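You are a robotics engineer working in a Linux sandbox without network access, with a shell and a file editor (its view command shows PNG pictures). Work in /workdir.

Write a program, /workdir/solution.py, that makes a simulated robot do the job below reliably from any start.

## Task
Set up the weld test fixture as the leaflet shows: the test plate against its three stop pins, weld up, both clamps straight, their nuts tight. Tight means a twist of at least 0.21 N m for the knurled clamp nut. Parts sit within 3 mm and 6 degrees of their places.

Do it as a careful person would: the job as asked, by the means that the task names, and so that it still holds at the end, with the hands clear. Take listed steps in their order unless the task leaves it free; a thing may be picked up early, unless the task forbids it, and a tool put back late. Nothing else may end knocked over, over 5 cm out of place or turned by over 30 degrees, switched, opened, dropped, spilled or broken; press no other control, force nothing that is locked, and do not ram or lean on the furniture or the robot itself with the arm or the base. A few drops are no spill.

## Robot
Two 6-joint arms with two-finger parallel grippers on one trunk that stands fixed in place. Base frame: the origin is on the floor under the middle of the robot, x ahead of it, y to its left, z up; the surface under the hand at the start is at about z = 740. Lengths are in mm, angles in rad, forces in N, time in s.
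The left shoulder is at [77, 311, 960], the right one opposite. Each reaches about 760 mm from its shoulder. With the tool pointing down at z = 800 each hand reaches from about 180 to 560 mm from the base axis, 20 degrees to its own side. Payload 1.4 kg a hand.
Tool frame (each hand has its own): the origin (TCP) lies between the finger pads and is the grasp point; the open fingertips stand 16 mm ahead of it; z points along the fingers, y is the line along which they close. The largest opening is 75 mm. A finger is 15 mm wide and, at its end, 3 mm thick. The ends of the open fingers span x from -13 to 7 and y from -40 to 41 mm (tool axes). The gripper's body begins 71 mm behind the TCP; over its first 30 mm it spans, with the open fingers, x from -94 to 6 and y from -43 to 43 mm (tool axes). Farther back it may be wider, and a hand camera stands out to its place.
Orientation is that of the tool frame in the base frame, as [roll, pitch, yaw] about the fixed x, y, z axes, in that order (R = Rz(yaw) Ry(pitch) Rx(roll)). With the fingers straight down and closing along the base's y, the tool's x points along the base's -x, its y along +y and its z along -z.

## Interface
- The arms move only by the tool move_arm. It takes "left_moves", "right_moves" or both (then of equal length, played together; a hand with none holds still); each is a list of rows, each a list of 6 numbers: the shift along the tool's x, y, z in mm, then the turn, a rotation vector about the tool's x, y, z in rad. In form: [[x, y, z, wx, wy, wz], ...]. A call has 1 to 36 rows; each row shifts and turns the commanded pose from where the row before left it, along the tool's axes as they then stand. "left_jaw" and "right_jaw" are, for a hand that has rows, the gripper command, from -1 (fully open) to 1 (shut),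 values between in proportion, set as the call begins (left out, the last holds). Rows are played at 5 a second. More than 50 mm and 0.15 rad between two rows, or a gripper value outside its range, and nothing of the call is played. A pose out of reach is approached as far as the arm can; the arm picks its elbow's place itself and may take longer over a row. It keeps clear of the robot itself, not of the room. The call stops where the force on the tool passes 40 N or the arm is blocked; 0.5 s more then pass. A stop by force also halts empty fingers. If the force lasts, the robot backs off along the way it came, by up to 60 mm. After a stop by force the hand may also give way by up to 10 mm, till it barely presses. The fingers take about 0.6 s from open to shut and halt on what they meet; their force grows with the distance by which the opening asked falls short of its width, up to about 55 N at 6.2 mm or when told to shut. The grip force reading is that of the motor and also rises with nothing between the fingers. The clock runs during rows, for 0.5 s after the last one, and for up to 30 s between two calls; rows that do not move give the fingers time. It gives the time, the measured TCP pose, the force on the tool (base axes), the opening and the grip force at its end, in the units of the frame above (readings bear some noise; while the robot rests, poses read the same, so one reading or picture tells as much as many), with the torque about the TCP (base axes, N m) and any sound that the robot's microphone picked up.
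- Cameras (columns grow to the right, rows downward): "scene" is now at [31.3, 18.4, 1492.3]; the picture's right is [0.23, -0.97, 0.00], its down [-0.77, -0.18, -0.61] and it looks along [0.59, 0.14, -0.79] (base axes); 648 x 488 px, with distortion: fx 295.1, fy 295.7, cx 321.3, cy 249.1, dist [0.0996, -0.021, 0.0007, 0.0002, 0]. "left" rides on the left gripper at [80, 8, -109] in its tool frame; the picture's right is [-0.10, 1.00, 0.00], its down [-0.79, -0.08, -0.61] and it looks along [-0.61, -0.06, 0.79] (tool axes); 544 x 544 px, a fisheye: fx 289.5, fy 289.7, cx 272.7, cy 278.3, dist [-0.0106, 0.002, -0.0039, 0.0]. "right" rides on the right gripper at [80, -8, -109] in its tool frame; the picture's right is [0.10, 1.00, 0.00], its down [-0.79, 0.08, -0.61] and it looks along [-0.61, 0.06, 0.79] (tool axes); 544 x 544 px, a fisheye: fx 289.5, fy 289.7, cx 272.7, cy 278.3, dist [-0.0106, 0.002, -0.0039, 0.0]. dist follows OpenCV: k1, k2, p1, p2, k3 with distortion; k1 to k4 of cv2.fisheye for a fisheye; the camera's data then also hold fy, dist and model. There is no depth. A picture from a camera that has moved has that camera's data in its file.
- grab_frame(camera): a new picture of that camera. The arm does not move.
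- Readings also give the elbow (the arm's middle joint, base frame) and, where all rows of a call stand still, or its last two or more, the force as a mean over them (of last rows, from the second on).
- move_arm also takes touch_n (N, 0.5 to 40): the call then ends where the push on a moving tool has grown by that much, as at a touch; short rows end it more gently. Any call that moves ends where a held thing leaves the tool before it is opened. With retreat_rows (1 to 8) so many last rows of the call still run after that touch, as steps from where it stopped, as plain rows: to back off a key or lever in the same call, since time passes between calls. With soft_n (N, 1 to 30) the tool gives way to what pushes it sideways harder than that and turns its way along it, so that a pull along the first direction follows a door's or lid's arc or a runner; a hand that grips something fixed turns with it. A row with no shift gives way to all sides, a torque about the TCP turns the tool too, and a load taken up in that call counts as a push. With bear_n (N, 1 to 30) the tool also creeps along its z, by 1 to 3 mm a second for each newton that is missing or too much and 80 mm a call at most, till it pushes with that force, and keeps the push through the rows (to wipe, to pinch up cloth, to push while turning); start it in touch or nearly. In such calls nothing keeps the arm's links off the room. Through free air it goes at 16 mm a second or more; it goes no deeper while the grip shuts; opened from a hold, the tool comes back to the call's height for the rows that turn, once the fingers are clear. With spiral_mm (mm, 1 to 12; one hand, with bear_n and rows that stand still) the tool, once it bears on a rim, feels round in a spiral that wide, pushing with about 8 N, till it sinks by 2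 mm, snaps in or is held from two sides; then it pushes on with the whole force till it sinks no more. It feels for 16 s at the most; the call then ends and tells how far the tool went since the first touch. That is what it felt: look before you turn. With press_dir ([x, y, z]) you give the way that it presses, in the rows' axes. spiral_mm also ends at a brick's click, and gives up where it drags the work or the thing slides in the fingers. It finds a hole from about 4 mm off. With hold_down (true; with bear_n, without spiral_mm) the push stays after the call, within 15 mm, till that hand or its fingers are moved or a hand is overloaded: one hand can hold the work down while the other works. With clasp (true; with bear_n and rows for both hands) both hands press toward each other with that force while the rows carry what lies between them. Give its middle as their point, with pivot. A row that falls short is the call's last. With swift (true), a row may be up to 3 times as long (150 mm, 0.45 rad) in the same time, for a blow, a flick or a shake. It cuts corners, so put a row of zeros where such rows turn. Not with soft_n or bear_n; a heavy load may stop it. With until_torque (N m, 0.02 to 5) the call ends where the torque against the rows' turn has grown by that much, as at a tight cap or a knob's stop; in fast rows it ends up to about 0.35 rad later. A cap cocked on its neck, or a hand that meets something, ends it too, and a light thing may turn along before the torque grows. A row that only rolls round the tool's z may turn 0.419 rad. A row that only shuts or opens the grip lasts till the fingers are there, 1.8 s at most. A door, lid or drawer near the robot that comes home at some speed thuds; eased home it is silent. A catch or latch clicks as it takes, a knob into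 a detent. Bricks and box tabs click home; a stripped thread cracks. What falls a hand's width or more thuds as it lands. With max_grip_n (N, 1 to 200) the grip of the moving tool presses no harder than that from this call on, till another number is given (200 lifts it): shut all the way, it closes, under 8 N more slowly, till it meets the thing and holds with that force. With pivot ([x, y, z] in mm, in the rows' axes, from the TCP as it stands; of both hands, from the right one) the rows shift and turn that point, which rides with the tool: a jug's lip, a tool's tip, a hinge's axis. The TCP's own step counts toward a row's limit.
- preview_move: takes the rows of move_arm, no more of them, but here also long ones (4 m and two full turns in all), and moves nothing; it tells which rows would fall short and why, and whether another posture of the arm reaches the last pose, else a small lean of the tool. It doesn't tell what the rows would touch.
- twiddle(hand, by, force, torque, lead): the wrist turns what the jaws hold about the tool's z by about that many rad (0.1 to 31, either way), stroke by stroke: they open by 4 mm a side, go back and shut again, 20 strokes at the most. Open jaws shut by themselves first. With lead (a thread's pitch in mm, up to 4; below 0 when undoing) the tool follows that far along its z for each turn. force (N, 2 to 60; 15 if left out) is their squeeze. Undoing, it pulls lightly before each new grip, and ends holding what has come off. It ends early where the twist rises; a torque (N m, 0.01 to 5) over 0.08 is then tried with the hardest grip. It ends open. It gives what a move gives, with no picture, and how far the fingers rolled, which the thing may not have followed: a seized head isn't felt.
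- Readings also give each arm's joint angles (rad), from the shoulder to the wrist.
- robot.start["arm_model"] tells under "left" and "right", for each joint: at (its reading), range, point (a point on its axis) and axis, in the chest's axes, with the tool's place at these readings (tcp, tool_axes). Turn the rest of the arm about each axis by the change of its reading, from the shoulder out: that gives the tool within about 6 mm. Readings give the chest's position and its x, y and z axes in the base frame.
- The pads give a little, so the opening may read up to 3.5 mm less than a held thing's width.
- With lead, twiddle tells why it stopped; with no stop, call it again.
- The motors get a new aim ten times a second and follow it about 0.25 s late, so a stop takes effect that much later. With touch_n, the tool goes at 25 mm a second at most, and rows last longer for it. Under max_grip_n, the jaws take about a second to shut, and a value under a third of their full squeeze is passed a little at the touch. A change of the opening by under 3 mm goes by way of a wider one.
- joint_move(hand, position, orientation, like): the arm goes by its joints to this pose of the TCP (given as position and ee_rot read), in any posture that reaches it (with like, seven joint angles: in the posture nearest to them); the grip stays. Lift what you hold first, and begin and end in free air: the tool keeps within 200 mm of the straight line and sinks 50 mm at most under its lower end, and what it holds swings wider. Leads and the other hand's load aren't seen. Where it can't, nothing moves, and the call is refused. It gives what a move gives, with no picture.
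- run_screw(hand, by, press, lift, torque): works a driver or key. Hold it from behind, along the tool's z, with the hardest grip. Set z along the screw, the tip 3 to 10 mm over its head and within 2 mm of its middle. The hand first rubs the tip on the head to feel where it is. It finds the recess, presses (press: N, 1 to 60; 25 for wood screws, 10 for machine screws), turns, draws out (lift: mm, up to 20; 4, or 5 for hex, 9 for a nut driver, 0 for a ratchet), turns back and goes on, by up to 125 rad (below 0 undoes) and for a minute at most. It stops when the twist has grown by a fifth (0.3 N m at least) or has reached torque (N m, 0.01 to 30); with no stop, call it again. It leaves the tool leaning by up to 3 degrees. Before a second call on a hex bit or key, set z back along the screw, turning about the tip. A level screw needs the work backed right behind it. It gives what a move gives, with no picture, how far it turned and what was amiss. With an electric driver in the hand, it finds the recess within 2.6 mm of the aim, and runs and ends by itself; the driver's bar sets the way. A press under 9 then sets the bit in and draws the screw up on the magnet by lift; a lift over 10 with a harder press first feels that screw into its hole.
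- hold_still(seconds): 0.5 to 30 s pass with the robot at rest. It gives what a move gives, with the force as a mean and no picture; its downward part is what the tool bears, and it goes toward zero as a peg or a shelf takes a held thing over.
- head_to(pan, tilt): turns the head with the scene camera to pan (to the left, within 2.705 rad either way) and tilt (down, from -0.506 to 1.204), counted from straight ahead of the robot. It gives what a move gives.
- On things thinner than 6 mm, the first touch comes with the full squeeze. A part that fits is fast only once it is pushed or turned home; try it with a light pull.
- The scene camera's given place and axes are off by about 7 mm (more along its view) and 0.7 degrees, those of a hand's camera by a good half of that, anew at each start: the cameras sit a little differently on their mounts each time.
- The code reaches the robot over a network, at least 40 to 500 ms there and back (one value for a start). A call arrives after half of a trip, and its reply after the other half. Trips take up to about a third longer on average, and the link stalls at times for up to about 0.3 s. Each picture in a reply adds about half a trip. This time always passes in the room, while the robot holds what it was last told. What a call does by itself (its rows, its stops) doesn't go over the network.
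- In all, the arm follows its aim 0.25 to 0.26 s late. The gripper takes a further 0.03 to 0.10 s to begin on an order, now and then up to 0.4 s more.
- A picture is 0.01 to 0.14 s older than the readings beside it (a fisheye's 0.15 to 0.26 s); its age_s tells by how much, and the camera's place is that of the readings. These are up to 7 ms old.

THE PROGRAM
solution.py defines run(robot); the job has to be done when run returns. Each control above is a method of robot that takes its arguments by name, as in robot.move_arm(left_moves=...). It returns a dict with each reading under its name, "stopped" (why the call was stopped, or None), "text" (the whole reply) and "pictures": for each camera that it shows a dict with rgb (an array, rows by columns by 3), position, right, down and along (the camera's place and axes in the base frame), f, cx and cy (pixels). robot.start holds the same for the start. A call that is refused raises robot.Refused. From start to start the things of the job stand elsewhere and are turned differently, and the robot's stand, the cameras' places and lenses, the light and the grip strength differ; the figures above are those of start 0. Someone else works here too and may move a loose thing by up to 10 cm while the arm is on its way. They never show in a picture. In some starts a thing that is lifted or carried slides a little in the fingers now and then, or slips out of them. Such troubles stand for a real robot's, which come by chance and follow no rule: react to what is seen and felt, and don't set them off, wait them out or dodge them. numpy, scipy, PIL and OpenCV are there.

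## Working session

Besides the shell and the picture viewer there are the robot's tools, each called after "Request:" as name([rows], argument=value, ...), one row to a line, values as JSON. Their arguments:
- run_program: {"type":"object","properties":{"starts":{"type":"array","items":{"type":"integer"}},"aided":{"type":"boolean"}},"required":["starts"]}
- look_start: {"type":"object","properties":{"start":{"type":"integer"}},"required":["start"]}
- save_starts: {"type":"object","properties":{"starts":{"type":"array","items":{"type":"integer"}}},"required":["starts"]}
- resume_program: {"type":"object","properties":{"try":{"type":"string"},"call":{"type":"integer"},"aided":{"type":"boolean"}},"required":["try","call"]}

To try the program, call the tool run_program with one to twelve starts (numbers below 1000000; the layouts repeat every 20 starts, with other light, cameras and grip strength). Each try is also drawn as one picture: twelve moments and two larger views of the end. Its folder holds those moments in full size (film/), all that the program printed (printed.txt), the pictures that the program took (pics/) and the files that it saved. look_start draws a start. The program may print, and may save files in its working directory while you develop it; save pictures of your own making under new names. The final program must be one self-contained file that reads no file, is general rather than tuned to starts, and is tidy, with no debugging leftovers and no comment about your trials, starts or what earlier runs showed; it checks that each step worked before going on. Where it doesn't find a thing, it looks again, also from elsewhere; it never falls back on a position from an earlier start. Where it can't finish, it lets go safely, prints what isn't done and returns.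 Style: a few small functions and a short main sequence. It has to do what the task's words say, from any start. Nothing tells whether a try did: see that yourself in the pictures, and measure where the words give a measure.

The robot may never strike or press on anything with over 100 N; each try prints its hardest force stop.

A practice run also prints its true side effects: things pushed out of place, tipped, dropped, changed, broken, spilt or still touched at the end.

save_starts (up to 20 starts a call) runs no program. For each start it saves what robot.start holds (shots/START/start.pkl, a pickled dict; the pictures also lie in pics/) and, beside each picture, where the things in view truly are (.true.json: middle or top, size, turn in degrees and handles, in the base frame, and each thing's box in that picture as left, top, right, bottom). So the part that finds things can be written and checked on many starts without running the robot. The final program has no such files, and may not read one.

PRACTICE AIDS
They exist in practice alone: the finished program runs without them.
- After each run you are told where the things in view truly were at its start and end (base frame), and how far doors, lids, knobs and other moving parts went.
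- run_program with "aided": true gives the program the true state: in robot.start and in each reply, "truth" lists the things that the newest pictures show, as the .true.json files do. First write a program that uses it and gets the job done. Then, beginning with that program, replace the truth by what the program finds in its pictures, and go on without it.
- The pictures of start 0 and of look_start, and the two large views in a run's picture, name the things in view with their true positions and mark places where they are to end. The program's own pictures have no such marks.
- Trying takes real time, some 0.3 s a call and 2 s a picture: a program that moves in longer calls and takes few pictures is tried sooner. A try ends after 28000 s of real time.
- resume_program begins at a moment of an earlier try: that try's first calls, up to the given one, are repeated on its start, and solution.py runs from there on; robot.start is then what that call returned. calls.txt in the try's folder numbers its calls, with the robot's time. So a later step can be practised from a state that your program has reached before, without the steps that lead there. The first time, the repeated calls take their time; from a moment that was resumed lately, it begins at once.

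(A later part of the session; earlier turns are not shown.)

```bash
cd /workdir && cat src/a_geometry.py src/b_models.py src/c_vision.py
```

```text
"""Sets up the weld test fixture in the leaflet's order, guided by the hand cameras."""
import contextlib
import itertools

import cv2
import numpy as np
from scipy.ndimage import gaussian_filter1d, maximum_filter1d
from scipy.spatial.transform import Rotation

DEG = np.pi / 180
UP = np.array([0., 0., 1.])


class Trouble(Exception):
    """A step did not work."""


class Lost(Trouble):
    """A part is not where it was thought to be."""

    def __init__(self, part):
        super().__init__(f"the {part.kind} is not where it was")


# ---------------------------------------------------------------- rigid poses

def pose(R=np.eye(3), p=(0, 0, 0)):
    T = np.zeros(np.broadcast_shapes(np.shape(R)[:-2], np.shape(p)[:-1]) + (4, 4))
    T[..., :3, :3], T[..., :3, 3], T[..., 3, 3] = R, p, 1
    return T


def inv(T):
    return pose(T[:3, :3].T, -T[:3, :3].T @ T[:3, 3])


def apply(T, points):
    return np.asarray(points, float) @ T[:3, :3].T + T[:3, 3]


def rot(vector):
    return cv2.Rodrigues(np.asarray(vector, float))[0]


def rotvec(R):
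    return Rotation.from_matrix(R).as_rotvec()


def norm(v):
    return np.linalg.norm(v, axis=-1)


def unit(v):
    return v / (norm(v)[..., None] + 1e-12)


def best_of(candidates):
    """The candidate whose first entry is the greatest."""
    return max(candidates, key=lambda candidate: candidate[0])


def wrap(angle, period=2 * np.pi):
    return (angle + period / 2) % period - period / 2


def flat(x=0., y=0., z=0., yaw=0.):
    return pose(rot(UP * yaw), (x, y, z))


def yaw_of(T):
    return np.arctan2(T[1, 0], T[0, 0])


def plumb(T):
    return flat(*T[:3, 3], yaw_of(T))


def shifted(T, shift):
    return pose(T[..., :3, :3], T[..., :3, 3] + shift)


def turned(T, turn, about):
    R = rot(turn)
    return pose(R, about - R @ about) @ T


def nudged(T, twist):
    """T shifted and turned along its own axes."""
    return T @ pose(rot(twist[3:]), twist[:3])


def twist_between(A, B):
    D = inv(A) @ B
    return np.r_[D[:3, 3], rotvec(D[:3, :3])]


def aimed(point, heading, tilt):
    """Tool poses with level jaws whose fingers lean from straight down toward the heading."""
    angles = np.stack(np.broadcast_arrays(heading, np.pi - tilt), -1)
    return pose(Rotation.from_euler("ZY", angles.reshape(-1, 2)).as_matrix().reshape(angles.shape[:-1] + (3, 3)), point)


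# ---------------------------------------------------------------- shapes of things

COLOURS = dict(  # of level and of upright faces
    bench=((80, 96, 83), (80, 96, 83)), base=((90, 90, 90), (49, 55, 51)), hole=((32, 32, 32), (32, 32, 32)),
    label=((150, 147, 140), (150, 147, 140)), black=((47, 46, 45), (25, 26, 25)), slot=((12, 12, 12), (12, 12, 12)),
    steel=((100, 101, 100), (50, 58, 52)), stud=((75, 75, 75), (82, 83, 84)), wood=((155, 145, 131), (80, 82, 72)),
    bore=((70, 65, 57), (70, 65, 57)), brass=((110, 85, 38), (80, 61, 26)), blue=((56, 86, 131), (29, 44, 64)),
    rust=((99, 76, 64), (36, 31, 25)), red=((134, 50, 45), (60, 23, 19)), redbore=((45, 12, 9), (45, 12, 9)),
    weld=((78, 72, 70), (66, 60, 58)), yellow=((160, 132, 42), (104, 85, 28)), paper=((150, 150, 146), (150, 150, 146)),
    hand=((45, 45, 45), (28, 29, 28)))
PAINT = {name: 2 * i for i, name in enumerate(COLOURS)}
PALETTE = np.array(list(COLOURS.values()), float).reshape(-1, 3)


def circle(radius, x=0., y=0., sides=20):
    angles = np.arange(sides) * 2 * np.pi / sides
    return np.c_[np.cos(angles), np.sin(angles)] * radius / np.sqrt(np.cos(np.pi / sides)) + (x, y)


def rectangle(x0, x1, y0, y1):
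    return np.array([(x0, y0), (x1, y0), (x1, y1), (x0, y1)], float)


def at_height(outline, z):
    return np.c_[outline, np.full(len(outline), float(z))]


def along_edges(starts, ends, spacing):
    """Points spread along line segments, with their directions and segment numbers."""
    counts = np.maximum(np.round(norm(ends - starts) / spacing), 1).astype(int)
    which = np.repeat(np.arange(len(starts)), counts)
    share = np.concatenate([(np.arange(n) + .5) / n for n in counts])[:, None]
    return starts[which] + share * (ends - starts)[which], unit(ends - starts)[which], which


class Solid:
    """A convex solid spanned over rings of corners."""

    def __init__(self, rings, paint):
        rings, self.paint = np.array(rings, float), PAINT[paint]
        ahead, k = np.roll(rings, -1, 1), rings.shape[1]
        self.corners = rings.reshape(-1, 3)
        self.middle = (self.corners.min(0) + self.corners.max(0)) / 2
        self.radius = norm(self.corners - self.middle).max()
        low, high, low2, high2 = (a.reshape(-1, 3) for a in (rings[:-1], rings[1:], ahead[:-1], ahead[1:]))
        anchors = np.r_[(low + high + low2 + high2) / 4, rings[[0, -1], 0]]
        normals = unit(np.r_[np.cross(high2 - low, high - low2),
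                             [np.cross(r[1] - r[0], r[2] - r[1]) for r in rings[[0, -1]]]])
        self.normals = normals * np.sign(np.sum(normals * (anchors - self.corners.mean(0)), 1))[:, None]
        self.offsets = np.sum(self.normals * anchors, 1)
        sides, n = np.arange(len(low)), len(low)
        faces = np.r_[np.c_[np.r_[[n] * k, sides], np.r_[sides, [n + 1] * k]], np.c_[sides, sides // k * k + (sides - 1) % k]]
        self.points, self.directions, edge = along_edges(np.r_[self.corners, low], np.r_[ahead.reshape(-1, 3), high],
                                                         np.clip(self.radius / 12, 2., 6.))
        self.faces = faces[edge]
        self.sharp = (self.faces.max(1) >= n) | (k < 10)

    def edges(self, eye):
        """Points and directions of the outline and of the creases seen from the eye."""
        facing = (self.normals @ eye > self.offsets)[self.faces].sum(1)
        seen = (facing == 1) | ((facing == 2) & self.sharp)
        return self.points[seen], self.directions[seen]

    def hit(self, eye, rays, up, grow):
        """Distance at which each ray enters the solid, and the paint there."""
        depth, paint, to_middle = np.full(len(rays), np.inf), np.full(len(rays), self.paint), self.middle - eye
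        near = to_middle @ to_middle - (rays @ to_middle) ** 2 < (self.radius + 2 * grow) ** 2
        slope = rays[near] @ self.normals.T + 1e-12
        reach = (self.offsets + grow - self.normals @ eye) / slope
        entries = np.where(slope < 0, reach, -np.inf)
        enter, leave = entries.max(1), np.where(slope > 0, reach, np.inf).min(1)
        depth[near] = np.where((enter < leave) & (enter > 0), enter, np.inf)
        paint[near] += self.normals[entries.argmax(1)] @ up < .8
        return depth, paint

    def distance(self, points):
        return (points @ self.normals.T - self.offsets).max(-1)


def prism(outline, z0, z1, paint):
    return Solid([at_height(outline, z0), at_height(outline, z1)], paint)


def lathe(profile, paint, y=0., sides=20):
    return Solid([at_height(circle(radius, 0, y, sides), z) for radius, z in profile], paint)


def peg(radius, height, paint):
    return [lathe([(radius, 0), (radius, height - .7), (radius - .7, height)], paint),
            lathe([(3.8, -SHANK), (4.6, .8 - SHANK), (4.6, 0)], paint, sides=12)], []


def patch(outline, z, paint):
    """A hole or label, drawn as a film on a level face."""
    film = prism(outline, z - .02, z + .02, paint)
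    film.sharp[:] = False
    return film


class Body:
    """A thing made of solids and patches, with its pose T in the base frame."""

    def __init__(self, kind, solids, patches=(), T=None):
        self.kind, self.solids, self.patches, self.T = kind, list(solids), list(patches), T
        self.holder = None  # the rack or stand that it sits in
        self.last_rest = None  # where it was picked up

    @property
    def middle(self):
        return apply(self.T, self.solids[0].middle)

    def outline(self):
        return np.vstack([s.points[::len(s.points) // 25 + 1] for s in self.solids])

    def edges(self, eye):
        local = apply(inv(self.T), eye)
        points, directions = zip(*(s.edges(local) for s in self.solids + self.patches))
        return apply(self.T, np.vstack(points)), np.vstack(directions) @ self.T[:3, :3].T


def gap(points, things):
    return min(solid.distance(apply(inv(body.T), points)).min() for body in things for solid in body.solids)


BENCH_Z = 740.
BLOCK = 22.  # height of the fixture's base and of both racks; their frames lie in their top faces
SHANK = 12.
PEGS = ("button", "pin", "post")
ROUND = (*PEGS, "washer", "nut")
WIDTH = dict(button=18., pin=14., post=18., plate=50., clamp=22., washer=22.3, nut=32., shield=3.)
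HOLES = dict(button=[(-9, -40), (12, 0), (-9, 40)], pin=[(32.3, -26), (32.3, 26), (-19, 62.3)],
             post=[(0, -106), (0, 106)])
STUD_Y, STUD_TOP = 78., 66.
THREAD_TOP, PITCH = 54.6, 1.5  # where a nut's underside is when its thread takes
SLOT_X, RAIL_TOP = 70.6, 13.
RACK_HOLES = [(x, y) for y in (-25, 25) for x in (-63, -21, 21, 63)]


def bore(z, paint, radius=5.1, x=0., y=0.):
    return patch(circle(radius, x, y, 12), z, paint)


SHAPES = dict(
    fixture=([prism(rectangle(-70, 90, -130, 130), -21.6, 0, "base"),
              prism(rectangle(61.45, 79.6, -83.7, 83.7), 0, RAIL_TOP, "black"),
              *(lathe([(4.95, 0), (4.95, STUD_TOP - 1), (4, STUD_TOP)], "stud", y, 12) for y in (-STUD_Y, STUD_Y))],
             [*(bore(0, "hole", 5.05, *hole) for holes in HOLES.values() for hole in holes),
              patch(rectangle(-62, -47.85, -55.1, 55.1), .62, "label"),
              patch(rectangle(SLOT_X - 1.9, SLOT_X + 1.9, -75.5, 75.5), RAIL_TOP, "slot")]),
    rack=([prism(rectangle(-85, 85, -47, 47), -BLOCK, 0, "wood")], [bore(0, "bore", 5.1, *h) for h in RACK_HOLES]),
    stand=([prism(rectangle(-86, 86, -22, 22), -BLOCK, 0, "wood")], []),
    plate=([prism(rectangle(-55, 55, -25, 25), 0, 12, "rust"),
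            Solid([at_height(rectangle(-5.5, 5.5, -25, 25), 12), at_height(rectangle(-2, 2, -23, 23), 15)], "weld")], []),
    clamp=([prism([(-38, -11), (18, -11), (35, -5.2), (35, 5.2), (18, 11), (-38, 11)], 0, 12, "red")],
           [bore(z, "redbore", 5.7) for z in (0, 12)]),
    washer=([prism(circle(11.15), 0, 8, "steel")], [bore(z, "hole", 5.7) for z in (0, 8)]),
    nut=([lathe([(15.4, 6), (16.2, 6.8), (16.2, 19.2), (15.4, 20)], "black"), lathe([(9.3, 0), (10, .7), (10, 6)], "black")],
         [bore(z, "slot", 5.4) for z in (0, 20)]),
    shield=([prism(rectangle(-75, 75, -1.5, 1.5), 0, 75, "yellow")], []),
    leaflet=([Solid([at_height(rectangle(x, x + 2, -210, 210), z) for x, z in ((0, 0), (140, 265))], "paper")], []),
    trunk=([prism(rectangle(-200, 180, -460, 460), 800, 895, "hand")], []),
    button=peg(9, 14, "black"), pin=peg(7, 23, "brass"), post=peg(9, 26, "blue"))


def make(kind, T=None):
    return Body(kind, *SHAPES[kind], T)


FINGER = [(15.4, -3.6, 0., 2.65), (-1.1, -19.1, 0., 5.7), (-30., -51.7, 2.85, 19.7), (-56., -85., 3., 34.)]
PINCH = np.array([5., 0., 14.])  # between the finger corners that lie lowest when the tool leans forward


def fingers(opening, tip_paint="hand"):
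    solids = []
    for side in (1, -1):
        rings = [at_height(rectangle(x, 6.5, side * (opening / 2 + inner), side * (opening / 2 + outer)), z)
                 for z, x, inner, outer in FINGER]
        solids += [Solid([a, b], paint) for a, b, paint in zip(rings, rings[1:], (tip_paint, tip_paint, "hand"))]
    return solids


def beam(start, end, half):
    across = unit(np.cross(end - start, (.01, .02, 1)))
    ring = rectangle(-half, half, -half, half) @ np.array([across, np.cross(unit(end - start), across)])
    return Solid([start + ring, end + ring], "hand")


# ---------------------------------------------------------------- fitting shapes to pictures

class View:
    """One picture with its lens and the camera's pose T."""

    def __init__(self, picture):
        self.rgb = picture["rgb"].astype(np.float32)
        self.focal = np.array([picture["f"], picture.get("fy", picture["f"])])
        self.centre = np.array([picture["cx"], picture["cy"]])
        self.fisheye = picture.get("model") == "fisheye"
        dist = list(picture.get("dist", [0] * 5))
        self.bend = (dist if self.fisheye else [dist[0], dist[1], dist[4]])[::-1] + [1]
        axes = np.array([picture["right"], picture["down"], picture["along"]]).T
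        self.T = pose(rot(rotvec(axes)), picture["position"])
        self.hands, self.anchored = [], False

    @property
    def eye(self):
        return self.T[:3, 3]

    def project(self, points):
        local = apply(inv(self.T), points)
        off = norm(local[..., :2]) + 1e-9
        t = np.arctan2(off, local[..., 2])
        t = np.minimum(t, 1.5) if self.fisheye else np.tan(np.minimum(t, 1.1))
        return local[..., :2] * (t * np.polyval(self.bend, t * t) / off)[..., None] * self.focal + self.centre

    def rays(self, pixels):
        bent = (np.asarray(pixels, float) - self.centre) / self.focal
        t = norm(bent)
        for _ in range(6):
            t = norm(bent) / np.polyval(self.bend, t * t)
        t = (t if self.fisheye else np.arctan(t))[..., None]
        return np.concatenate([unit(bent) * np.sin(t), np.cos(t)], -1) @ self.T[:3, :3].T

    def shows(self, pixels, border=4):
        inside = np.all((pixels > border) & (pixels < np.array(self.rgb.shape[1::-1]) - 1 - border), -1)
        return inside & (norm((pixels - self.centre) / self.focal) < (1.02 if self.fisheye else 9))

    def colours(self, pixels):
        return cv2.remap(self.rgb, pixels.astype(np.float32), None, cv2.INTER_CUBIC, borderMode=cv2.BORDER_REPLICATE)


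def cast(eye, rays, bodies):
    """Depth and paint of what each ray meets first."""
    depth, paint = np.full(len(rays), np.inf), np.full(len(rays), PAINT["bench"])
    for body in bodies:
        local_eye, local_rays = apply(inv(body.T), eye), rays @ body.T[:3, :3]
        for solid in body.solids + body.patches:
            reach, face = solid.hit(local_eye, local_rays, body.T[2, :3], 1.5 * (body.kind == "hand"))
            paint = np.where(reach < depth, face, paint)
            depth = np.minimum(depth, reach)
    return depth, paint


class Edges:
    """The visible edge points of some bodies, and how edge-like the picture is across each."""
    STEP = .5

    def __init__(self, view, bodies, scene, span):
        points, directions = map(np.vstack, zip(*(b.edges(view.eye) for b in bodies)))
        scene = list(dict.fromkeys([*bodies, *scene, *view.hands]))
        pixels, sight = view.project(points), points - view.eye
        keep = view.shows(pixels) & (cast(view.eye, unit(sight), scene)[0] > norm(sight) - 1.5)
        points, pixels = points[keep], pixels[keep]
        tangents = view.project(points + directions[keep]) - pixels
        normals = unit(tangents)[:, ::-1] * (1, -1)
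        before, after = (cast(view.eye, view.rays(pixels + s * normals), scene)[1] for s in (-1.2, 1.2))
        keep = (before != after) & (np.maximum(before, after) < PAINT["hand"])
        self.view, self.points, self.pixels, self.normals = view, points[keep], pixels[keep], normals[keep]
        self.before, self.after = before[keep], after[keep]
        self.weights = np.minimum(norm(tangents[keep]) / 1.2, 1) * np.where(self.before // 2 == self.after // 2, .4, 1)
        self.offsets = np.arange(-span, span + .1, self.STEP)
        self.score = self.strength = np.zeros((0, len(self.offsets)))
        if keep.any():
            self.rate()

    def rate(self):
        """Scores each offset by its contrast and by how well the colours on both sides fit."""
        offsets = np.arange(self.offsets[0] - 2, self.offsets[-1] + 2.1, self.STEP)
        line = self.pixels[:, None] + offsets[:, None] * self.normals[:, None]
        sideways = (self.normals[:, ::-1] * (1, -1))[:, None]
        profile = np.mean([self.view.colours(line + s * sideways) for s in (-1.5, -.5, .5, 1.5)], 0).clip(0)
        self.strength = norm(gaussian_filter1d(profile, 1.3, axis=1, order=1))[:, 4:-4] / self.STEP
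        logs, palette = np.log(profile + 10), np.log(PALETTE + 10)
        wanted = (palette[self.after] - palette[self.before])[:, None]
        miss = logs[:, 8:] - logs[:, :-8] - wanted
        tint, wanted_tint = (norm(v - v.mean(-1, keepdims=True)) for v in (miss, wanted))
        light = .3 + np.abs(wanted.mean(-1)) * np.where(miss.mean(-1) * wanted.mean(-1) > 0, 1.2, .3) + .4 * wanted_tint
        fit = np.exp(-.5 * (miss.mean(-1) / light) ** 2 - .5 * (tint / (.09 + .4 * wanted_tint + .06 * np.abs(wanted.mean(-1)))) ** 2)
        contrast = self.strength / (profile[:, 4:-4].mean(-1) + 40)
        peak = self.strength >= maximum_filter1d(self.strength, 5, axis=1)
        peak[:, [0, -1]] = False
        self.score = peak * fit * contrast ** 2 / (contrast ** 2 + .05 ** 2)

    def slopes(self, T):
        """How far each edge moves across itself for a twist along the axes of T."""
        moved = (apply(nudged(T, twist * 1e-4) @ inv(T), self.points) for twist in np.eye(6))
        return np.stack([np.sum((self.view.project(m) - self.pixels) * self.normals, 1) for m in moved], 1) * 1e4


def search(score, weights, offsets, slopes, centre, spread):
    """Coarse search for the twist that lays the most edge points on edges of the picture."""
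    random, rows = np.random.default_rng(0), np.arange(len(score))
    best, seeds = centre, centre[None]
    for scale in (1.2, .6, .3, .15, .07):
        blur = max(np.sqrt(np.mean(np.sum((slopes * spread) ** 2, 1))) * scale * .3, .7) / Edges.STEP
        field = np.max([np.roll(score, k, 1) * np.exp(-.5 * (k / blur) ** 2)
                        for k in range(-int(2.5 * blur), int(2.5 * blur) + 1)], 0)
        twists = seeds[random.integers(len(seeds), size=700)] + random.normal(size=(700, 6)) * spread * scale
        twists[0] = best
        columns = np.round((twists @ slopes.T - offsets[0]) / Edges.STEP).astype(int)
        merit = (field[rows, columns.clip(0, len(offsets) - 1)] * (columns >= 0) * (columns < len(offsets))) @ weights
        seeds = twists[np.argsort(.2 * np.sum(((twists - centre) / spread) ** 2, 1) - merit)[:8]]
        best = seeds[0]
    return best


def settle(score, strength, weights, offsets, slopes, twist, centre, spread):
    """Robust least squares on the nearest edges: the twist, its information and each point's agreement."""
    rows = np.arange(len(score))
    for width in (1.5, 1., .7, .5, .5):
        expected = slopes @ twist
        column = np.argmax(score * np.exp(-.5 * ((offsets - expected[:, None]) / (1.5 * width)) ** 2), 1)
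        column = column.clip(1, len(offsets) - 2)
        a, b, c = (strength[rows, column + k] for k in (-1, 0, 1))
        found = offsets[column] + Edges.STEP * np.clip((c - a) / (2 * np.maximum(2 * b - a - c, 1e-6)), -.5, .5)
        trust = weights * score[rows, column] / (1 + ((found - expected) / width) ** 2) ** 2 / .4 ** 2
        information = slopes.T @ (slopes * trust[:, None])
        twist = np.linalg.solve(information + np.diag(spread ** -2.), slopes.T @ (trust * found) + centre / spread ** 2)
    return twist, information, (np.abs(found - slopes @ twist) < 1.) & (score[rows, column] > .2)


class Fit:
    """Moves the bodies, or with of_camera the one view and its hand, until edges and pictures agree."""

    def __init__(self, views, bodies, scene, spread, of_camera=False, frame=None):
        movers = [views[0], *views[0].hands[:1]] if of_camera else bodies
        prior = frame = movers[-1].T if frame is None else frame
        links, spread = [inv(frame) @ m.T for m in movers], np.maximum(spread, 1e-5)
        self.share, self.count, self.information = 0., 0., np.zeros((6, 6))
        reach = np.max(spread[:3]) + np.max(spread[3:]) * (150 if of_camera else 30)
        nearest = max(min(norm(v.eye - frame[:3, 3]) for v in views), 100)
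        for first, span in ((True, int(np.clip(800 * reach / nearest, 5, 45))), (False, 4), (False, 3)):
            sets = [Edges(view, bodies, scene, span) for view in views]
            score, strength, weights = (np.concatenate([getattr(e, name) for e in sets])
                                        for name in ("score", "strength", "weights"))
            if len(weights) < 6:
                break
            slopes = np.vstack([e.slopes(frame) for e in sets]) * (-1 if of_camera else 1)
            centre, offsets = twist_between(frame, prior), sets[0].offsets
            twist = search(score, weights, offsets, slopes, centre, spread) if first else np.zeros(6)
            twist, self.information, agree = settle(score, strength, weights, offsets, slopes, twist, centre, spread)
            frame = nudged(frame, twist)
            for mover, link in zip(movers, links):
                mover.T = frame @ link
            self.count, self.share = weights @ agree, weights @ agree / weights.sum()
            #D self.sets, self.agree = sets, agree
        self.change = twist_between(prior, frame)
        #D fitted(self, views, bodies, of_camera)
```

```bash
cd /workdir && cat src/d_arm.py src/e_finding.py
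```

```text
# ---------------------------------------------------------------- arm kinematics

JOINT_RANGE = np.array([(-2.58, 3.02), (-1.53, 2.05), (.24, 3.05), (-1.53, 1.53), (.04, 3.10), (-2.05, 2.05)])
UPPER_ARM, FOREARM, ELBOW_STRAIGHT, WRIST_LINK = 264., 252.2, .2402, 74.
WRIST_TO_TOOL = np.array([44., 0., 166.4])
FLIP = np.diag([-1., 1, -1])


def forward(q, sign):
    """Tool poses, and the places of elbow, wrist pitch joint, wrist and wrist motor, for joint angles."""
    q = np.moveaxis(np.asarray(q), -1, 0)
    out = np.stack([np.cos(q[0]), -sign * np.sin(q[0]), 0 * q[0]], -1)
    pitch = q[1] + q[2] + q[3]

    def link(length, angle):
        return length * (np.sin(angle)[..., None] * out + np.cos(angle)[..., None] * UP)

    elbow = (60, 300 * sign, 960) + 20 * out + link(UPPER_ARM, q[1])
    knuckle = elbow + link(FOREARM, q[1] + q[2] - ELBOW_STRAIGHT)
    wrist = knuckle + link(WRIST_LINK, pitch)
    R = (Rotation.from_euler("ZYX", np.stack([-sign * q[0], pitch - np.pi, sign * (q[4] - np.pi / 2)], -1))
         * Rotation.from_rotvec(sign * q[5][..., None] * UP)).as_matrix() @ FLIP
    return pose(R, wrist + R @ WRIST_TO_TOOL), (elbow, knuckle, wrist, wrist + link(75, pitch - np.pi / 2))


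def inverse(T, sign, offsets=0.):
    """Joint angles for tool poses, and how far (rad) they stay from limits and full stretch."""
    R = T[..., :3, :3]
    wrist = T[..., :3, 3] - R @ WRIST_TO_TOOL - (60, 300 * sign, 960)
    heading = np.arctan2(wrist[..., 1], wrist[..., 0])
    rest = (Rotation.from_rotvec(-heading[..., None] * UP) * Rotation.from_matrix(R @ FLIP)).as_matrix()
    pitch = np.arctan2(rest[..., 0, 2], rest[..., 2, 2]) + np.pi
    swing, roll = -np.arcsin(rest[..., 1, 2].clip(-1, 1)), np.arctan2(rest[..., 1, 0], rest[..., 1, 1])
    x, z = norm(wrist[..., :2]) - 20 - WRIST_LINK * np.sin(pitch), wrist[..., 2] - WRIST_LINK * np.cos(pitch)
    cosine = (x * x + z * z - UPPER_ARM ** 2 - FOREARM ** 2) / (2 * UPPER_ARM * FOREARM)
    bend = np.arccos(cosine.clip(-1, 1))
    lift = np.arctan2(x, z) - np.arctan2(FOREARM * np.sin(bend), UPPER_ARM + FOREARM * np.cos(bend))
    elbow = bend + ELBOW_STRAIGHT
    q = np.stack([-sign * heading, lift, elbow, pitch - lift - elbow, sign * swing + np.pi / 2, sign * roll], -1) - offsets
    spare = np.minimum(q - JOINT_RANGE[:, 0], JOINT_RANGE[:, 1] - q) - (.1, .1, .3, .08, .15, .08)
    return q, spare.min(-1) - np.maximum(cosine - 1, 0) * 10


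class Calibration:
    """Kalman filter for how the true tool pose differs from the one that the motors report.

    Its state holds joint offsets, shift and lean of the arm's base, sag under weight, a tool offset, a drift that
    fades as the arm moves, and for the first joint, which no weight preloads, the backlash and where it stands in it.
    """
    OFFSET, SHIFT, LEAN, SAG, TOOL, DRIFT = (slice(*ends) for ends in itertools.pairwise((0, 6, 9, 11, 16, 22, 28)))
    BACKLASH, SLACK = 28, 29
    DRIFT_SIZE = np.array([.7, .7, .7, .002, .002, .002])

    def __init__(self, sign):
        self.sign, self.state = sign, np.zeros(30)
        self.state[self.SAG], self.state[self.BACKLASH] = (-.003, -.003, -.003, -.008, -.002), .0025
        self.cov = np.diag(np.r_[.015, .015, .015, .05, .03, .02, 10, 10, 8, .008, .008, .001, .003, .003, .004, .001,
                                 2, 2, 2.5, [.006] * 3, self.DRIFT_SIZE, .0006, .002] ** 2)

    def joint_errors(self, q, state):
        heights = forward(q + np.eye(7, 6, -1) * 1e-3, self.sign)[0][:, 2] @ (-44, 0, -110, 1)
        levers, sag = (heights[1:] - heights[0]) * 10, state[self.SAG]
        errors = state[self.OFFSET] + np.r_[state[self.SLACK], sag[:4] * levers[1:5], 0]
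        errors[4] += sag[4] * np.tanh(levers[4] / .05)
        return errors

    def base(self, state):
        """The base's shift is counted so that joint offsets cancel in the middle of the workspace."""
        middle = np.array([.2, .6, 1.4, .9, 1.57, .2])
        read, true = forward([middle, middle + state[self.OFFSET]], self.sign)[0][:, :3, 3]
        return turned(pose(p=state[self.SHIFT] + read - true), np.r_[state[self.LEAN], 0], read)

    def true_pose(self, reading, change=0.):
        state, q = self.state + change, inverse(reading, self.sign)[0]
        T = forward(q + self.joint_errors(q + state[self.OFFSET], state), self.sign)[0]
        return nudged(self.base(state) @ T, state[self.TOOL] + state[self.DRIFT])

    def joints_for(self, T):
        bare = inv(self.base(self.state)) @ T @ inv(nudged(np.eye(4), self.state[self.TOOL] + self.state[self.DRIFT]))
        return inverse(bare, self.sign, self.state[self.OFFSET])

    def commands_for(self, start, poses):
        """Commands that take up the backlash where the first joint must turn, and else rest in its middle."""
        commands, yaw = [], self.joints_for(start)[0][0]
        for q in self.joints_for(np.array(poses))[0]:
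            way = np.sign(q[0] - yaw) * (abs(q[0] - yaw) > .0007)
            yaw, links = q[0] if way else yaw, q + self.state[self.OFFSET]
            motors = links - self.joint_errors(links, self.state)
            motors[0] = q[0] + way * self.state[self.BACKLASH]
            commands.append(forward(motors, self.sign)[0])
        return commands

    def moved(self, distance, yaw_steps):
        keep = np.exp(-.02 - distance / 100)
        change, noise = np.eye(30), np.zeros(30)
        change[self.DRIFT] *= keep
        noise[self.DRIFT] = self.DRIFT_SIZE * np.sqrt(1 - keep ** 2)
        slack, backlash = self.state[[self.SLACK, self.BACKLASH]]
        noise[self.SLACK] = .0004
        for step in yaw_steps:
            slack -= step
            if abs(slack) > backlash:
                side, noise[self.SLACK] = (.2 * np.sign(step), .002) if abs(step) > .012 else (np.sign(slack), .0005)
                slack, change[self.SLACK] = side * backlash, side * change[self.BACKLASH]
        self.state, self.cov = change @ self.state, change @ self.cov @ change.T + np.diag(noise ** 2)
        self.state[self.SLACK] = slack

    def slopes(self, reading):
        T = self.true_pose(reading)
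        return np.stack([twist_between(T, self.true_pose(reading, d)) for d in np.eye(30) * 1e-4], 1) * 1e4

    def spread(self, reading):
        H = self.slopes(reading)
        return np.sqrt(np.diag(H @ self.cov @ H.T))

    def observe(self, reading, seen, information):
        H = self.slopes(reading)
        noise = np.linalg.inv(information + np.diag([1e-3] * 3 + [10] * 3)) + np.diag([.1] * 3 + [.0005] * 3) ** 2
        gain = self.cov @ H.T @ np.linalg.inv(H @ self.cov @ H.T + noise)
        self.state = self.state + gain @ twist_between(self.true_pose(reading), seen)
        self.cov = self.cov - gain @ H @ self.cov


# ---------------------------------------------------------------- one arm

STILL = [0.] * 6


def rows_between(A, B, step, turn, sign):
    """Rows for move_arm that lead straight from pose A to pose B, slowly where the elbow has much to do."""
    twist, elbow = twist_between(A, B), np.ptp(inverse(np.array([A, B]), sign)[0][:, 2])
    n = int(max(norm(twist[:3]) / step, 220 * elbow / step, norm(twist[3:]) / turn)) + 1
    return [(np.r_[rot(-twist[3:] * i / n) @ twist[:3], twist[3:]] / n).tolist() for i in range(n)]


class Arm:
    """An arm with its gripper and camera. T is the best estimate of the true tool pose."""

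    def __init__(self, robot, side):
        self.robot, self.side, self.sign = robot, side, 1 if side == "left" else -1
        self.calibration, self.shoulder = Calibration(self.sign), np.array([60, 300 * self.sign, 960])
        self.held = self.grip = self.least_opening = self.other = None
        self.take(robot.start)
        self.estimate()
        self.command, self.free_moves, self.settled = self.reading, 0, True
        self.given_mount = self.mount = inv(self.reading) @ View(robot.start["pictures"][side]).T

    def take(self, reply):
        self.reading = pose(Rotation.from_euler("xyz", reply[self.side + "_ee_rot"]).as_matrix(),
                            reply[self.side + "_position"])
        self.force, self.torque = (np.array(reply[self.side + name]) for name in ("_ft_force", "_ft_torque"))
        self.opening, self.stopped = reply[self.side + "_grip_width"], reply["stopped"]

    def estimate(self):
        self.T = self.calibration.true_pose(self.reading)
        if self.held:
            self.held.T = self.T @ self.grip

    def carry(self, view):
        """Sets a view of this hand's camera where the arm now holds it."""
        self.estimate()
        view.T, view.hands = self.T @ self.mount, [self.body(), self.other.body()]
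        return view

    def load(self):
        return apply(self.grip, self.held.outline()) if self.held else None

    def play(self, rows, opening=None, **options):
        """Plays rows from the commanded pose on, and keeps track of that pose."""
        if opening is not None:
            options[self.side + "_jaw"] = float(np.clip(1 - opening / 37.5, -1, 1))
        for start in range(0, len(rows), 36):
            batch, before, self.settled = rows[start:start + 36], self.reading, False
            path = list(itertools.accumulate(np.array(batch), nudged, initial=self.command))
            self.take(self.robot.move_arm(**{self.side + "_moves": batch}, **options))
            self.command = self.reading if self.stopped else path[-1]
            yaws = inverse(np.array([before, *([] if self.stopped else path[1:-1]), self.reading]), self.sign)[0][:, 0]
            self.calibration.moved(sum(norm(row[:3]) + 150 * norm(row[3:]) for row in batch), np.diff(yaws))
            self.estimate()
            if self.stopped:
                self.free_moves = 0
                break
        if self.held and self.opening < self.least_opening:
            part, self.held = self.held, None
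            raise Lost(part)

    def move(self, *poses, step=30., turn=.13, wait=0, rest=0, free=True, **options):
        """Goes straight through true tool poses. In free air the reading corrects the remembered command."""
        aims = [self.command] + self.calibration.commands_for(self.T, poses)
        rows = [row for a, b in itertools.pairwise(aims) for row in rows_between(a, b, step, turn, self.sign)]
        self.play([STILL] * wait + rows + [STILL] * rest, **options)
        if free:
            self.free_moves += 1
            miss = twist_between(self.command, self.reading)
            self.command = nudged(self.command, miss * (.7 if norm(miss[:3]) > 7 else 1 / min(self.free_moves + 1, 15)))

    def follow(self, path):
        """Goes along closely spaced poses, skipping those that a row can span, and slows down at the end."""
        kept = [path[0]]
        for here, ahead in itertools.pairwise(path[1:]):
            twist = twist_between(kept[-1], ahead)
            if norm(twist[:3]) > 25 or norm(twist[3:]) > .11:
                kept.append(here)
        last = twist_between(kept[-1], path[-1])
        self.move(*kept[1:], *(nudged(kept[-1], last * s) for s in (.65, 1)), rest=1)

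    def reach(self, T, step=4.):
        """Moves, then aims beyond the pose by as much as the soft joints fall short of it; gives that aim."""
        aim, short = T, np.zeros(3)
        for _ in range(3):
            aim = shifted(aim, np.clip(.8 * short, (-12, -12, -1), 12))
            self.move(aim, step=step, free=False)
            short = (apply(T, PINCH) - apply(self.T, PINCH)) * (1, 1, .6)
            if norm(short) < 1.5 or self.stopped:
                break
        return aim

    def set_jaws(self, opening, rows=3, **options):
        self.play([STILL] * rows, opening, **options)

    def body(self, T=None):
        """The hand and forearm as solids, for hiding things in pictures and for keeping clear of them."""
        T = self.T if T is None else T
        elbow, knuckle, wrist, motor = (apply(inv(T), p) for p in forward(inverse(T, self.sign)[0], self.sign)[1])
        half = max(self.opening / 2 + 34, 45)
        lens, behind = apply(self.mount, [(0, 0, -.5), (0, 0, -22)])
        return Body("hand", [*fingers(self.opening), prism(rectangle(-94, 8, -half, half), -72, -52, "hand"),
                             prism(rectangle(-94, 6, -45, 45), -101, -72, "hand"),
                             prism(circle(33, -44, 0, 8), -200, -101, "hand"),
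                             beam(lens - 2 * self.mount[:3, 2], behind, 11), beam(behind, np.array([-20., 0, -125]), 5),
                             beam(elbow, knuckle, 40), beam(knuckle, wrist, 48),
                             beam(wrist, 1.45 * motor - .45 * wrist, 40)], T=T)

    def spheres(self, tools, opening):
        """Centres (for each tool pose), radii and wanted clearances of spheres that cover the hand and forearm."""
        rows = []
        for z in (14, 9, 4, -2, -9, -17, -26, -36, -46, -56):
            far, inner, outer = (np.interp(-z, [-f[0] for f in FINGER], [f[i] for f in FINGER]) for i in (1, 2, 3))
            r = min((outer - inner) / 2, 6)
            rows += [(x, side * (opening / 2 + y), z, r) for side in (1, -1)
                     for x in np.linspace(far + r, 6.5 - r, int((6.5 - far) / (5 + r)) + 2)
                     for y in np.linspace(inner + r, outer - r, int((outer - inner) / 12.1) + 1)]
        half = max(opening / 2 + 24, 35)
        rows += [(x, y, -62, 11) for x in np.linspace(-84, -2, 6) for y in np.linspace(-half, half, 8)]
        rows += [(x, y, -86, 16) for x in np.linspace(-79, -9, 4) for y in np.linspace(-30, 30, 4)]
        rows += [(-44, 0, z, 33) for z in (-115, -140, -166)]
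        camera = apply(self.mount, list(itertools.product((-5.5, 5.5), (-5.5, 5.5), (-4, -15))))
        rows += [(*c, 5.5) for c in camera] + [(*c, 7) for c in np.linspace(camera.mean(0), (-20, 0, -125), 10)]
        rows = np.array(rows)
        elbow, knuckle, wrist, motor = forward(inverse(tools, self.sign)[0], self.sign)[1]
        links = np.stack([motor, knuckle, (knuckle + wrist) / 2, .75 * knuckle + .25 * elbow, (knuckle + elbow) / 2], 1)
        centres = np.concatenate([rows[:, :3] @ tools[:, :3, :3].transpose(0, 2, 1) + tools[:, None, :3, 3], links], 1)
        return centres, np.r_[rows[:, 3], [48] * 5], np.r_[np.minimum(1 + .08 * (14 - rows[:, 2]), 10), [15] * 5]


# ---------------------------------------------------------------- finding things

def in_work_area(points):
    return (np.abs(points[..., 0] - 530) < 290) & (np.abs(points[..., 1]) < 520) & (points[..., 2] < BENCH_Z + 75)


def surface_points(view, rays, depth):
    return view.eye + rays * np.minimum(depth, (BENCH_Z - view.eye[2]) / np.minimum(rays[:, 2], -1e-3))[:, None]


class Evidence:
    """For each paint, how much better it explains each pixel than the known scene does."""

    def __init__(self, view, scene, grounds=("bench", "base", "hole", "label", "black", "wood", "bore", "rust", "weld", "red")):
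        self.view, self.scene, self.stride = view, [*scene, *view.hands], 2 if view.fisheye else 1
        rgb = (cv2.GaussianBlur(view.rgb, (3, 3), 0) if view.fisheye else view.rgb)[::self.stride, ::self.stride]
        shape = rgb.shape[:2]
        pixels = np.stack(np.mgrid[:shape[0], :shape[1]][::-1], -1).reshape(-1, 2) * self.stride
        rays = view.rays(pixels)
        depth, paint = cast(view.eye, rays, self.scene)
        points = surface_points(view, rays, depth)
        usable = view.shows(pixels) & (paint < PAINT["hand"])
        area = usable & in_work_area(points) & np.isin(paint - paint % 2, [PAINT[name] for name in grounds])
        self.rays, self.points = rays.reshape(*shape, 3), points.reshape(*shape, 3)
        self.depth, self.usable, self.area, paint = (a.reshape(shape) for a in (depth, usable, area, paint))
        bare = self.area & (paint == PAINT["bench"])
        self.logs = np.log(rgb * PALETTE[PAINT["bench"]] / (np.median(rgb[bare], 0) + 1 if bare.any() else 80) + 8)
        self.known = np.maximum(self.likelihood(PAINT["bench"]), -.5)
        for p in np.unique(paint):
            near = cv2.dilate((paint == p).astype(np.uint8), np.ones((3, 3))) > 0
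            self.known[near] = np.maximum(self.known[near], self.likelihood(p, near))
        self.maps = {}

    def likelihood(self, paint, where=slice(None)):
        usual = np.log(PALETTE[paint] + 8)
        miss = self.logs[where] - usual
        light = miss.mean(-1)
        tint = .028 + .8 / np.exp(usual.mean()) + .14 * norm(usual - usual.mean()) * (paint != PAINT["bench"])
        shade = np.where(light < 0, .7 if paint == PAINT["bench"] else .45, .42 if paint % 2 else .33)
        return -.5 * (light / shade) ** 2 - 4 * np.log1p((norm(miss - light[..., None]) / tint) ** 2 / 8) - 2 * np.log(tint)

    def gain(self, paint):
        if paint not in self.maps:
            self.maps[paint] = (np.tanh((self.likelihood(paint) - self.known) / 3) * self.usable).astype(np.float32)
        return self.maps[paint]

    def match(self, body, slack):
        """Best total and mean gain of the body's picture within some mm of its pose, and that pose."""
        middle, pixels = body.middle, self.view.project(apply(body.T, np.vstack([s.corners for s in body.solids])))
        pad = int(slack * self.view.focal[0] / max(norm(middle - self.view.eye), 100) / self.stride) + 1
        (x0, y0), (x1, y1) = np.clip(np.array([pixels.min(0), pixels.max(0) + 3]) / self.stride, 0, self.depth.shape[::-1]).astype(int)
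        if x1 <= x0 or y1 <= y0:
            return 0., 0., body.T
        depth, paint = (a.reshape(y1 - y0, -1) for a in cast(self.view.eye, self.rays[y0:y1, x0:x1].reshape(-1, 3), [body]))
        seen = (depth < self.depth[y0:y1, x0:x1] + slack) & self.usable[y0:y1, x0:x1]
        total = -1e-4 * norm(np.mgrid[-pad:pad + 1, -pad:pad + 1].T)
        for p in np.unique(paint[seen]):
            total += cv2.matchTemplate(np.pad(self.gain(p), pad)[y0:y1 + 2 * pad, x0:x1 + 2 * pad],
                                       (seen & (paint == p)).astype(np.float32), cv2.TM_CCORR)
        shift = (np.array(np.unravel_index(total.argmax(), total.shape))[::-1] - pad) * self.stride
        ray = self.view.rays(self.view.project(middle) + shift)
        found = self.view.eye + ray * (middle[2] - self.view.eye[2]) / min(ray[2], -.05)
        return total.max(), total.max() / max(seen.sum(), .6 * np.isfinite(depth).sum(), 1), shifted(body.T, (found - middle) * (1, 1, 0))

    def spots(self, body, count):
        """Places on the grounds where the body's main colour gathers."""
        solid = body.solids[0]
        scale = self.view.focal[0] / np.median(norm(self.points[self.area] - self.view.eye)) / self.stride
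        heat = np.maximum(self.gain(solid.paint), self.gain(solid.paint + 1)).clip(0) * self.area
        size = max(.35 * solid.radius * scale, 1.2)
        heat = cv2.GaussianBlur(heat, (0, 0), size) - cv2.GaussianBlur(np.maximum(heat, .6 * (self.known < 3)), (0, 0), 3 * size)
        for _ in range(count):
            y, x = np.unravel_index(heat.argmax(), heat.shape)
            if heat[y, x] > .04:
                yield self.points[y, x]
            cv2.circle(heat, (int(x), int(y)), int(3 * size) + 1, 0., -1)

    def find(self, body, rests):
        """Looks for the body, in any of some resting poses, all over the picture; gives the best quality and pose."""
        results, before = [(0., None)], body.T
        for spot in self.spots(body, 7):
            matches, ray = [], unit(spot - self.view.eye)
            for rest in rests:
                middle = apply(rest, body.solids[0].middle)
                body.T = shifted(rest, spot + (ray * middle[2] / ray[2] - middle) * (1, 1, 0))
                matches.append(self.match(body, 4 + .5 * body.solids[0].radius))
            body.T = best_of(matches)[2]
            _, gain, body.T = self.match(body, 4)
            if gain > best_of(results)[0]:
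                fit = Fit([self.view], [body], self.scene, np.array([3, 3, 0, 0, 0, .08]), frame=pose(p=body.T[:3, 3]))
                if fit.count > 4 and in_work_area(body.T[:3, 3]) and gap(body.middle, self.scene) > 1:
                    results.append((self.match(body, 1)[1] * fit.share, body.T))
        body.T = before
        #D note("  find", body.kind, [("%.2f" % q, T[:2, 3].round()) for q, T in results[1:]])
        return best_of(results)


def meeting_point(eyes, points):
    """Where the lines of sight from some eyes through some points come nearest to each other."""
    across = [np.eye(3) - .998 * np.outer(ray, ray) for ray in unit(np.subtract(points, eyes))]
    return np.linalg.solve(sum(across), sum(a @ p for a, p in zip(across, points)))


def pin_down(views, scene, body, rests):
    """Finds how a body lies or leans near its present place, from two views; gives the quality of the match."""
    evidence, random = [Evidence(view, scene) for view in views], np.random.default_rng(0)
    solid, start, may_sink = body.solids[0], body.middle, 14 if body.kind == "shield" else 2

    def tried(R, point, slack):
        body.T = pose(R, point - R @ solid.middle)
        totals, _, poses = zip(*(e.match(body, slack) for e in evidence))
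        point = meeting_point([view.eye for view in views], [apply(T, solid.middle) for T in poses])
        outline = (solid.points[::3] - solid.middle) @ R.T + point
        room = min(outline[:, 2].min() - BENCH_Z + 2, gap(outline, scene) + may_sink)
        return sum(totals) / (1 + (max(-room, room - 16, 0) / (5 + 2 * slack)) ** 2), R, point

    def refined(R, point, boldness):
        for turn, slack in ((.4, 9), (.25, 5), (.15, 3), (.15, 3), (.08, 2), (.04, 1)):
            turns = [np.zeros(3), *random.normal(size=(14 * boldness, 3)) * turn]
            merit, R, point = best_of(tried(rot(t) @ R, point, slack) for t in turns)
        body.T = pose(R, point - R @ solid.middle)
        for spread in (2.5, 1.2):
            fit = Fit(views, [body], scene, np.repeat([spread, .7 * spread / solid.radius], 3), frame=pose(p=point))
        quality = (fit.count > 12) * fit.share * np.mean([e.match(body, 1)[1] for e in evidence])
        return merit * fit.share * (1 - .08 * boldness), quality, body.T

    seeds = sorted((tried(rest[:3, :3], start, 10 + .4 * solid.radius) for rest in rests), key=lambda seed: -seed[0])
    _, quality, body.T = best_of(refined(R, point, boldness) for _, R, point in seeds[:6] for boldness in (0, 1))
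    #D note("  pin down", body.kind, "%.2f" % quality, body.middle, body.T[:3, 2] * 100)
    return quality
```

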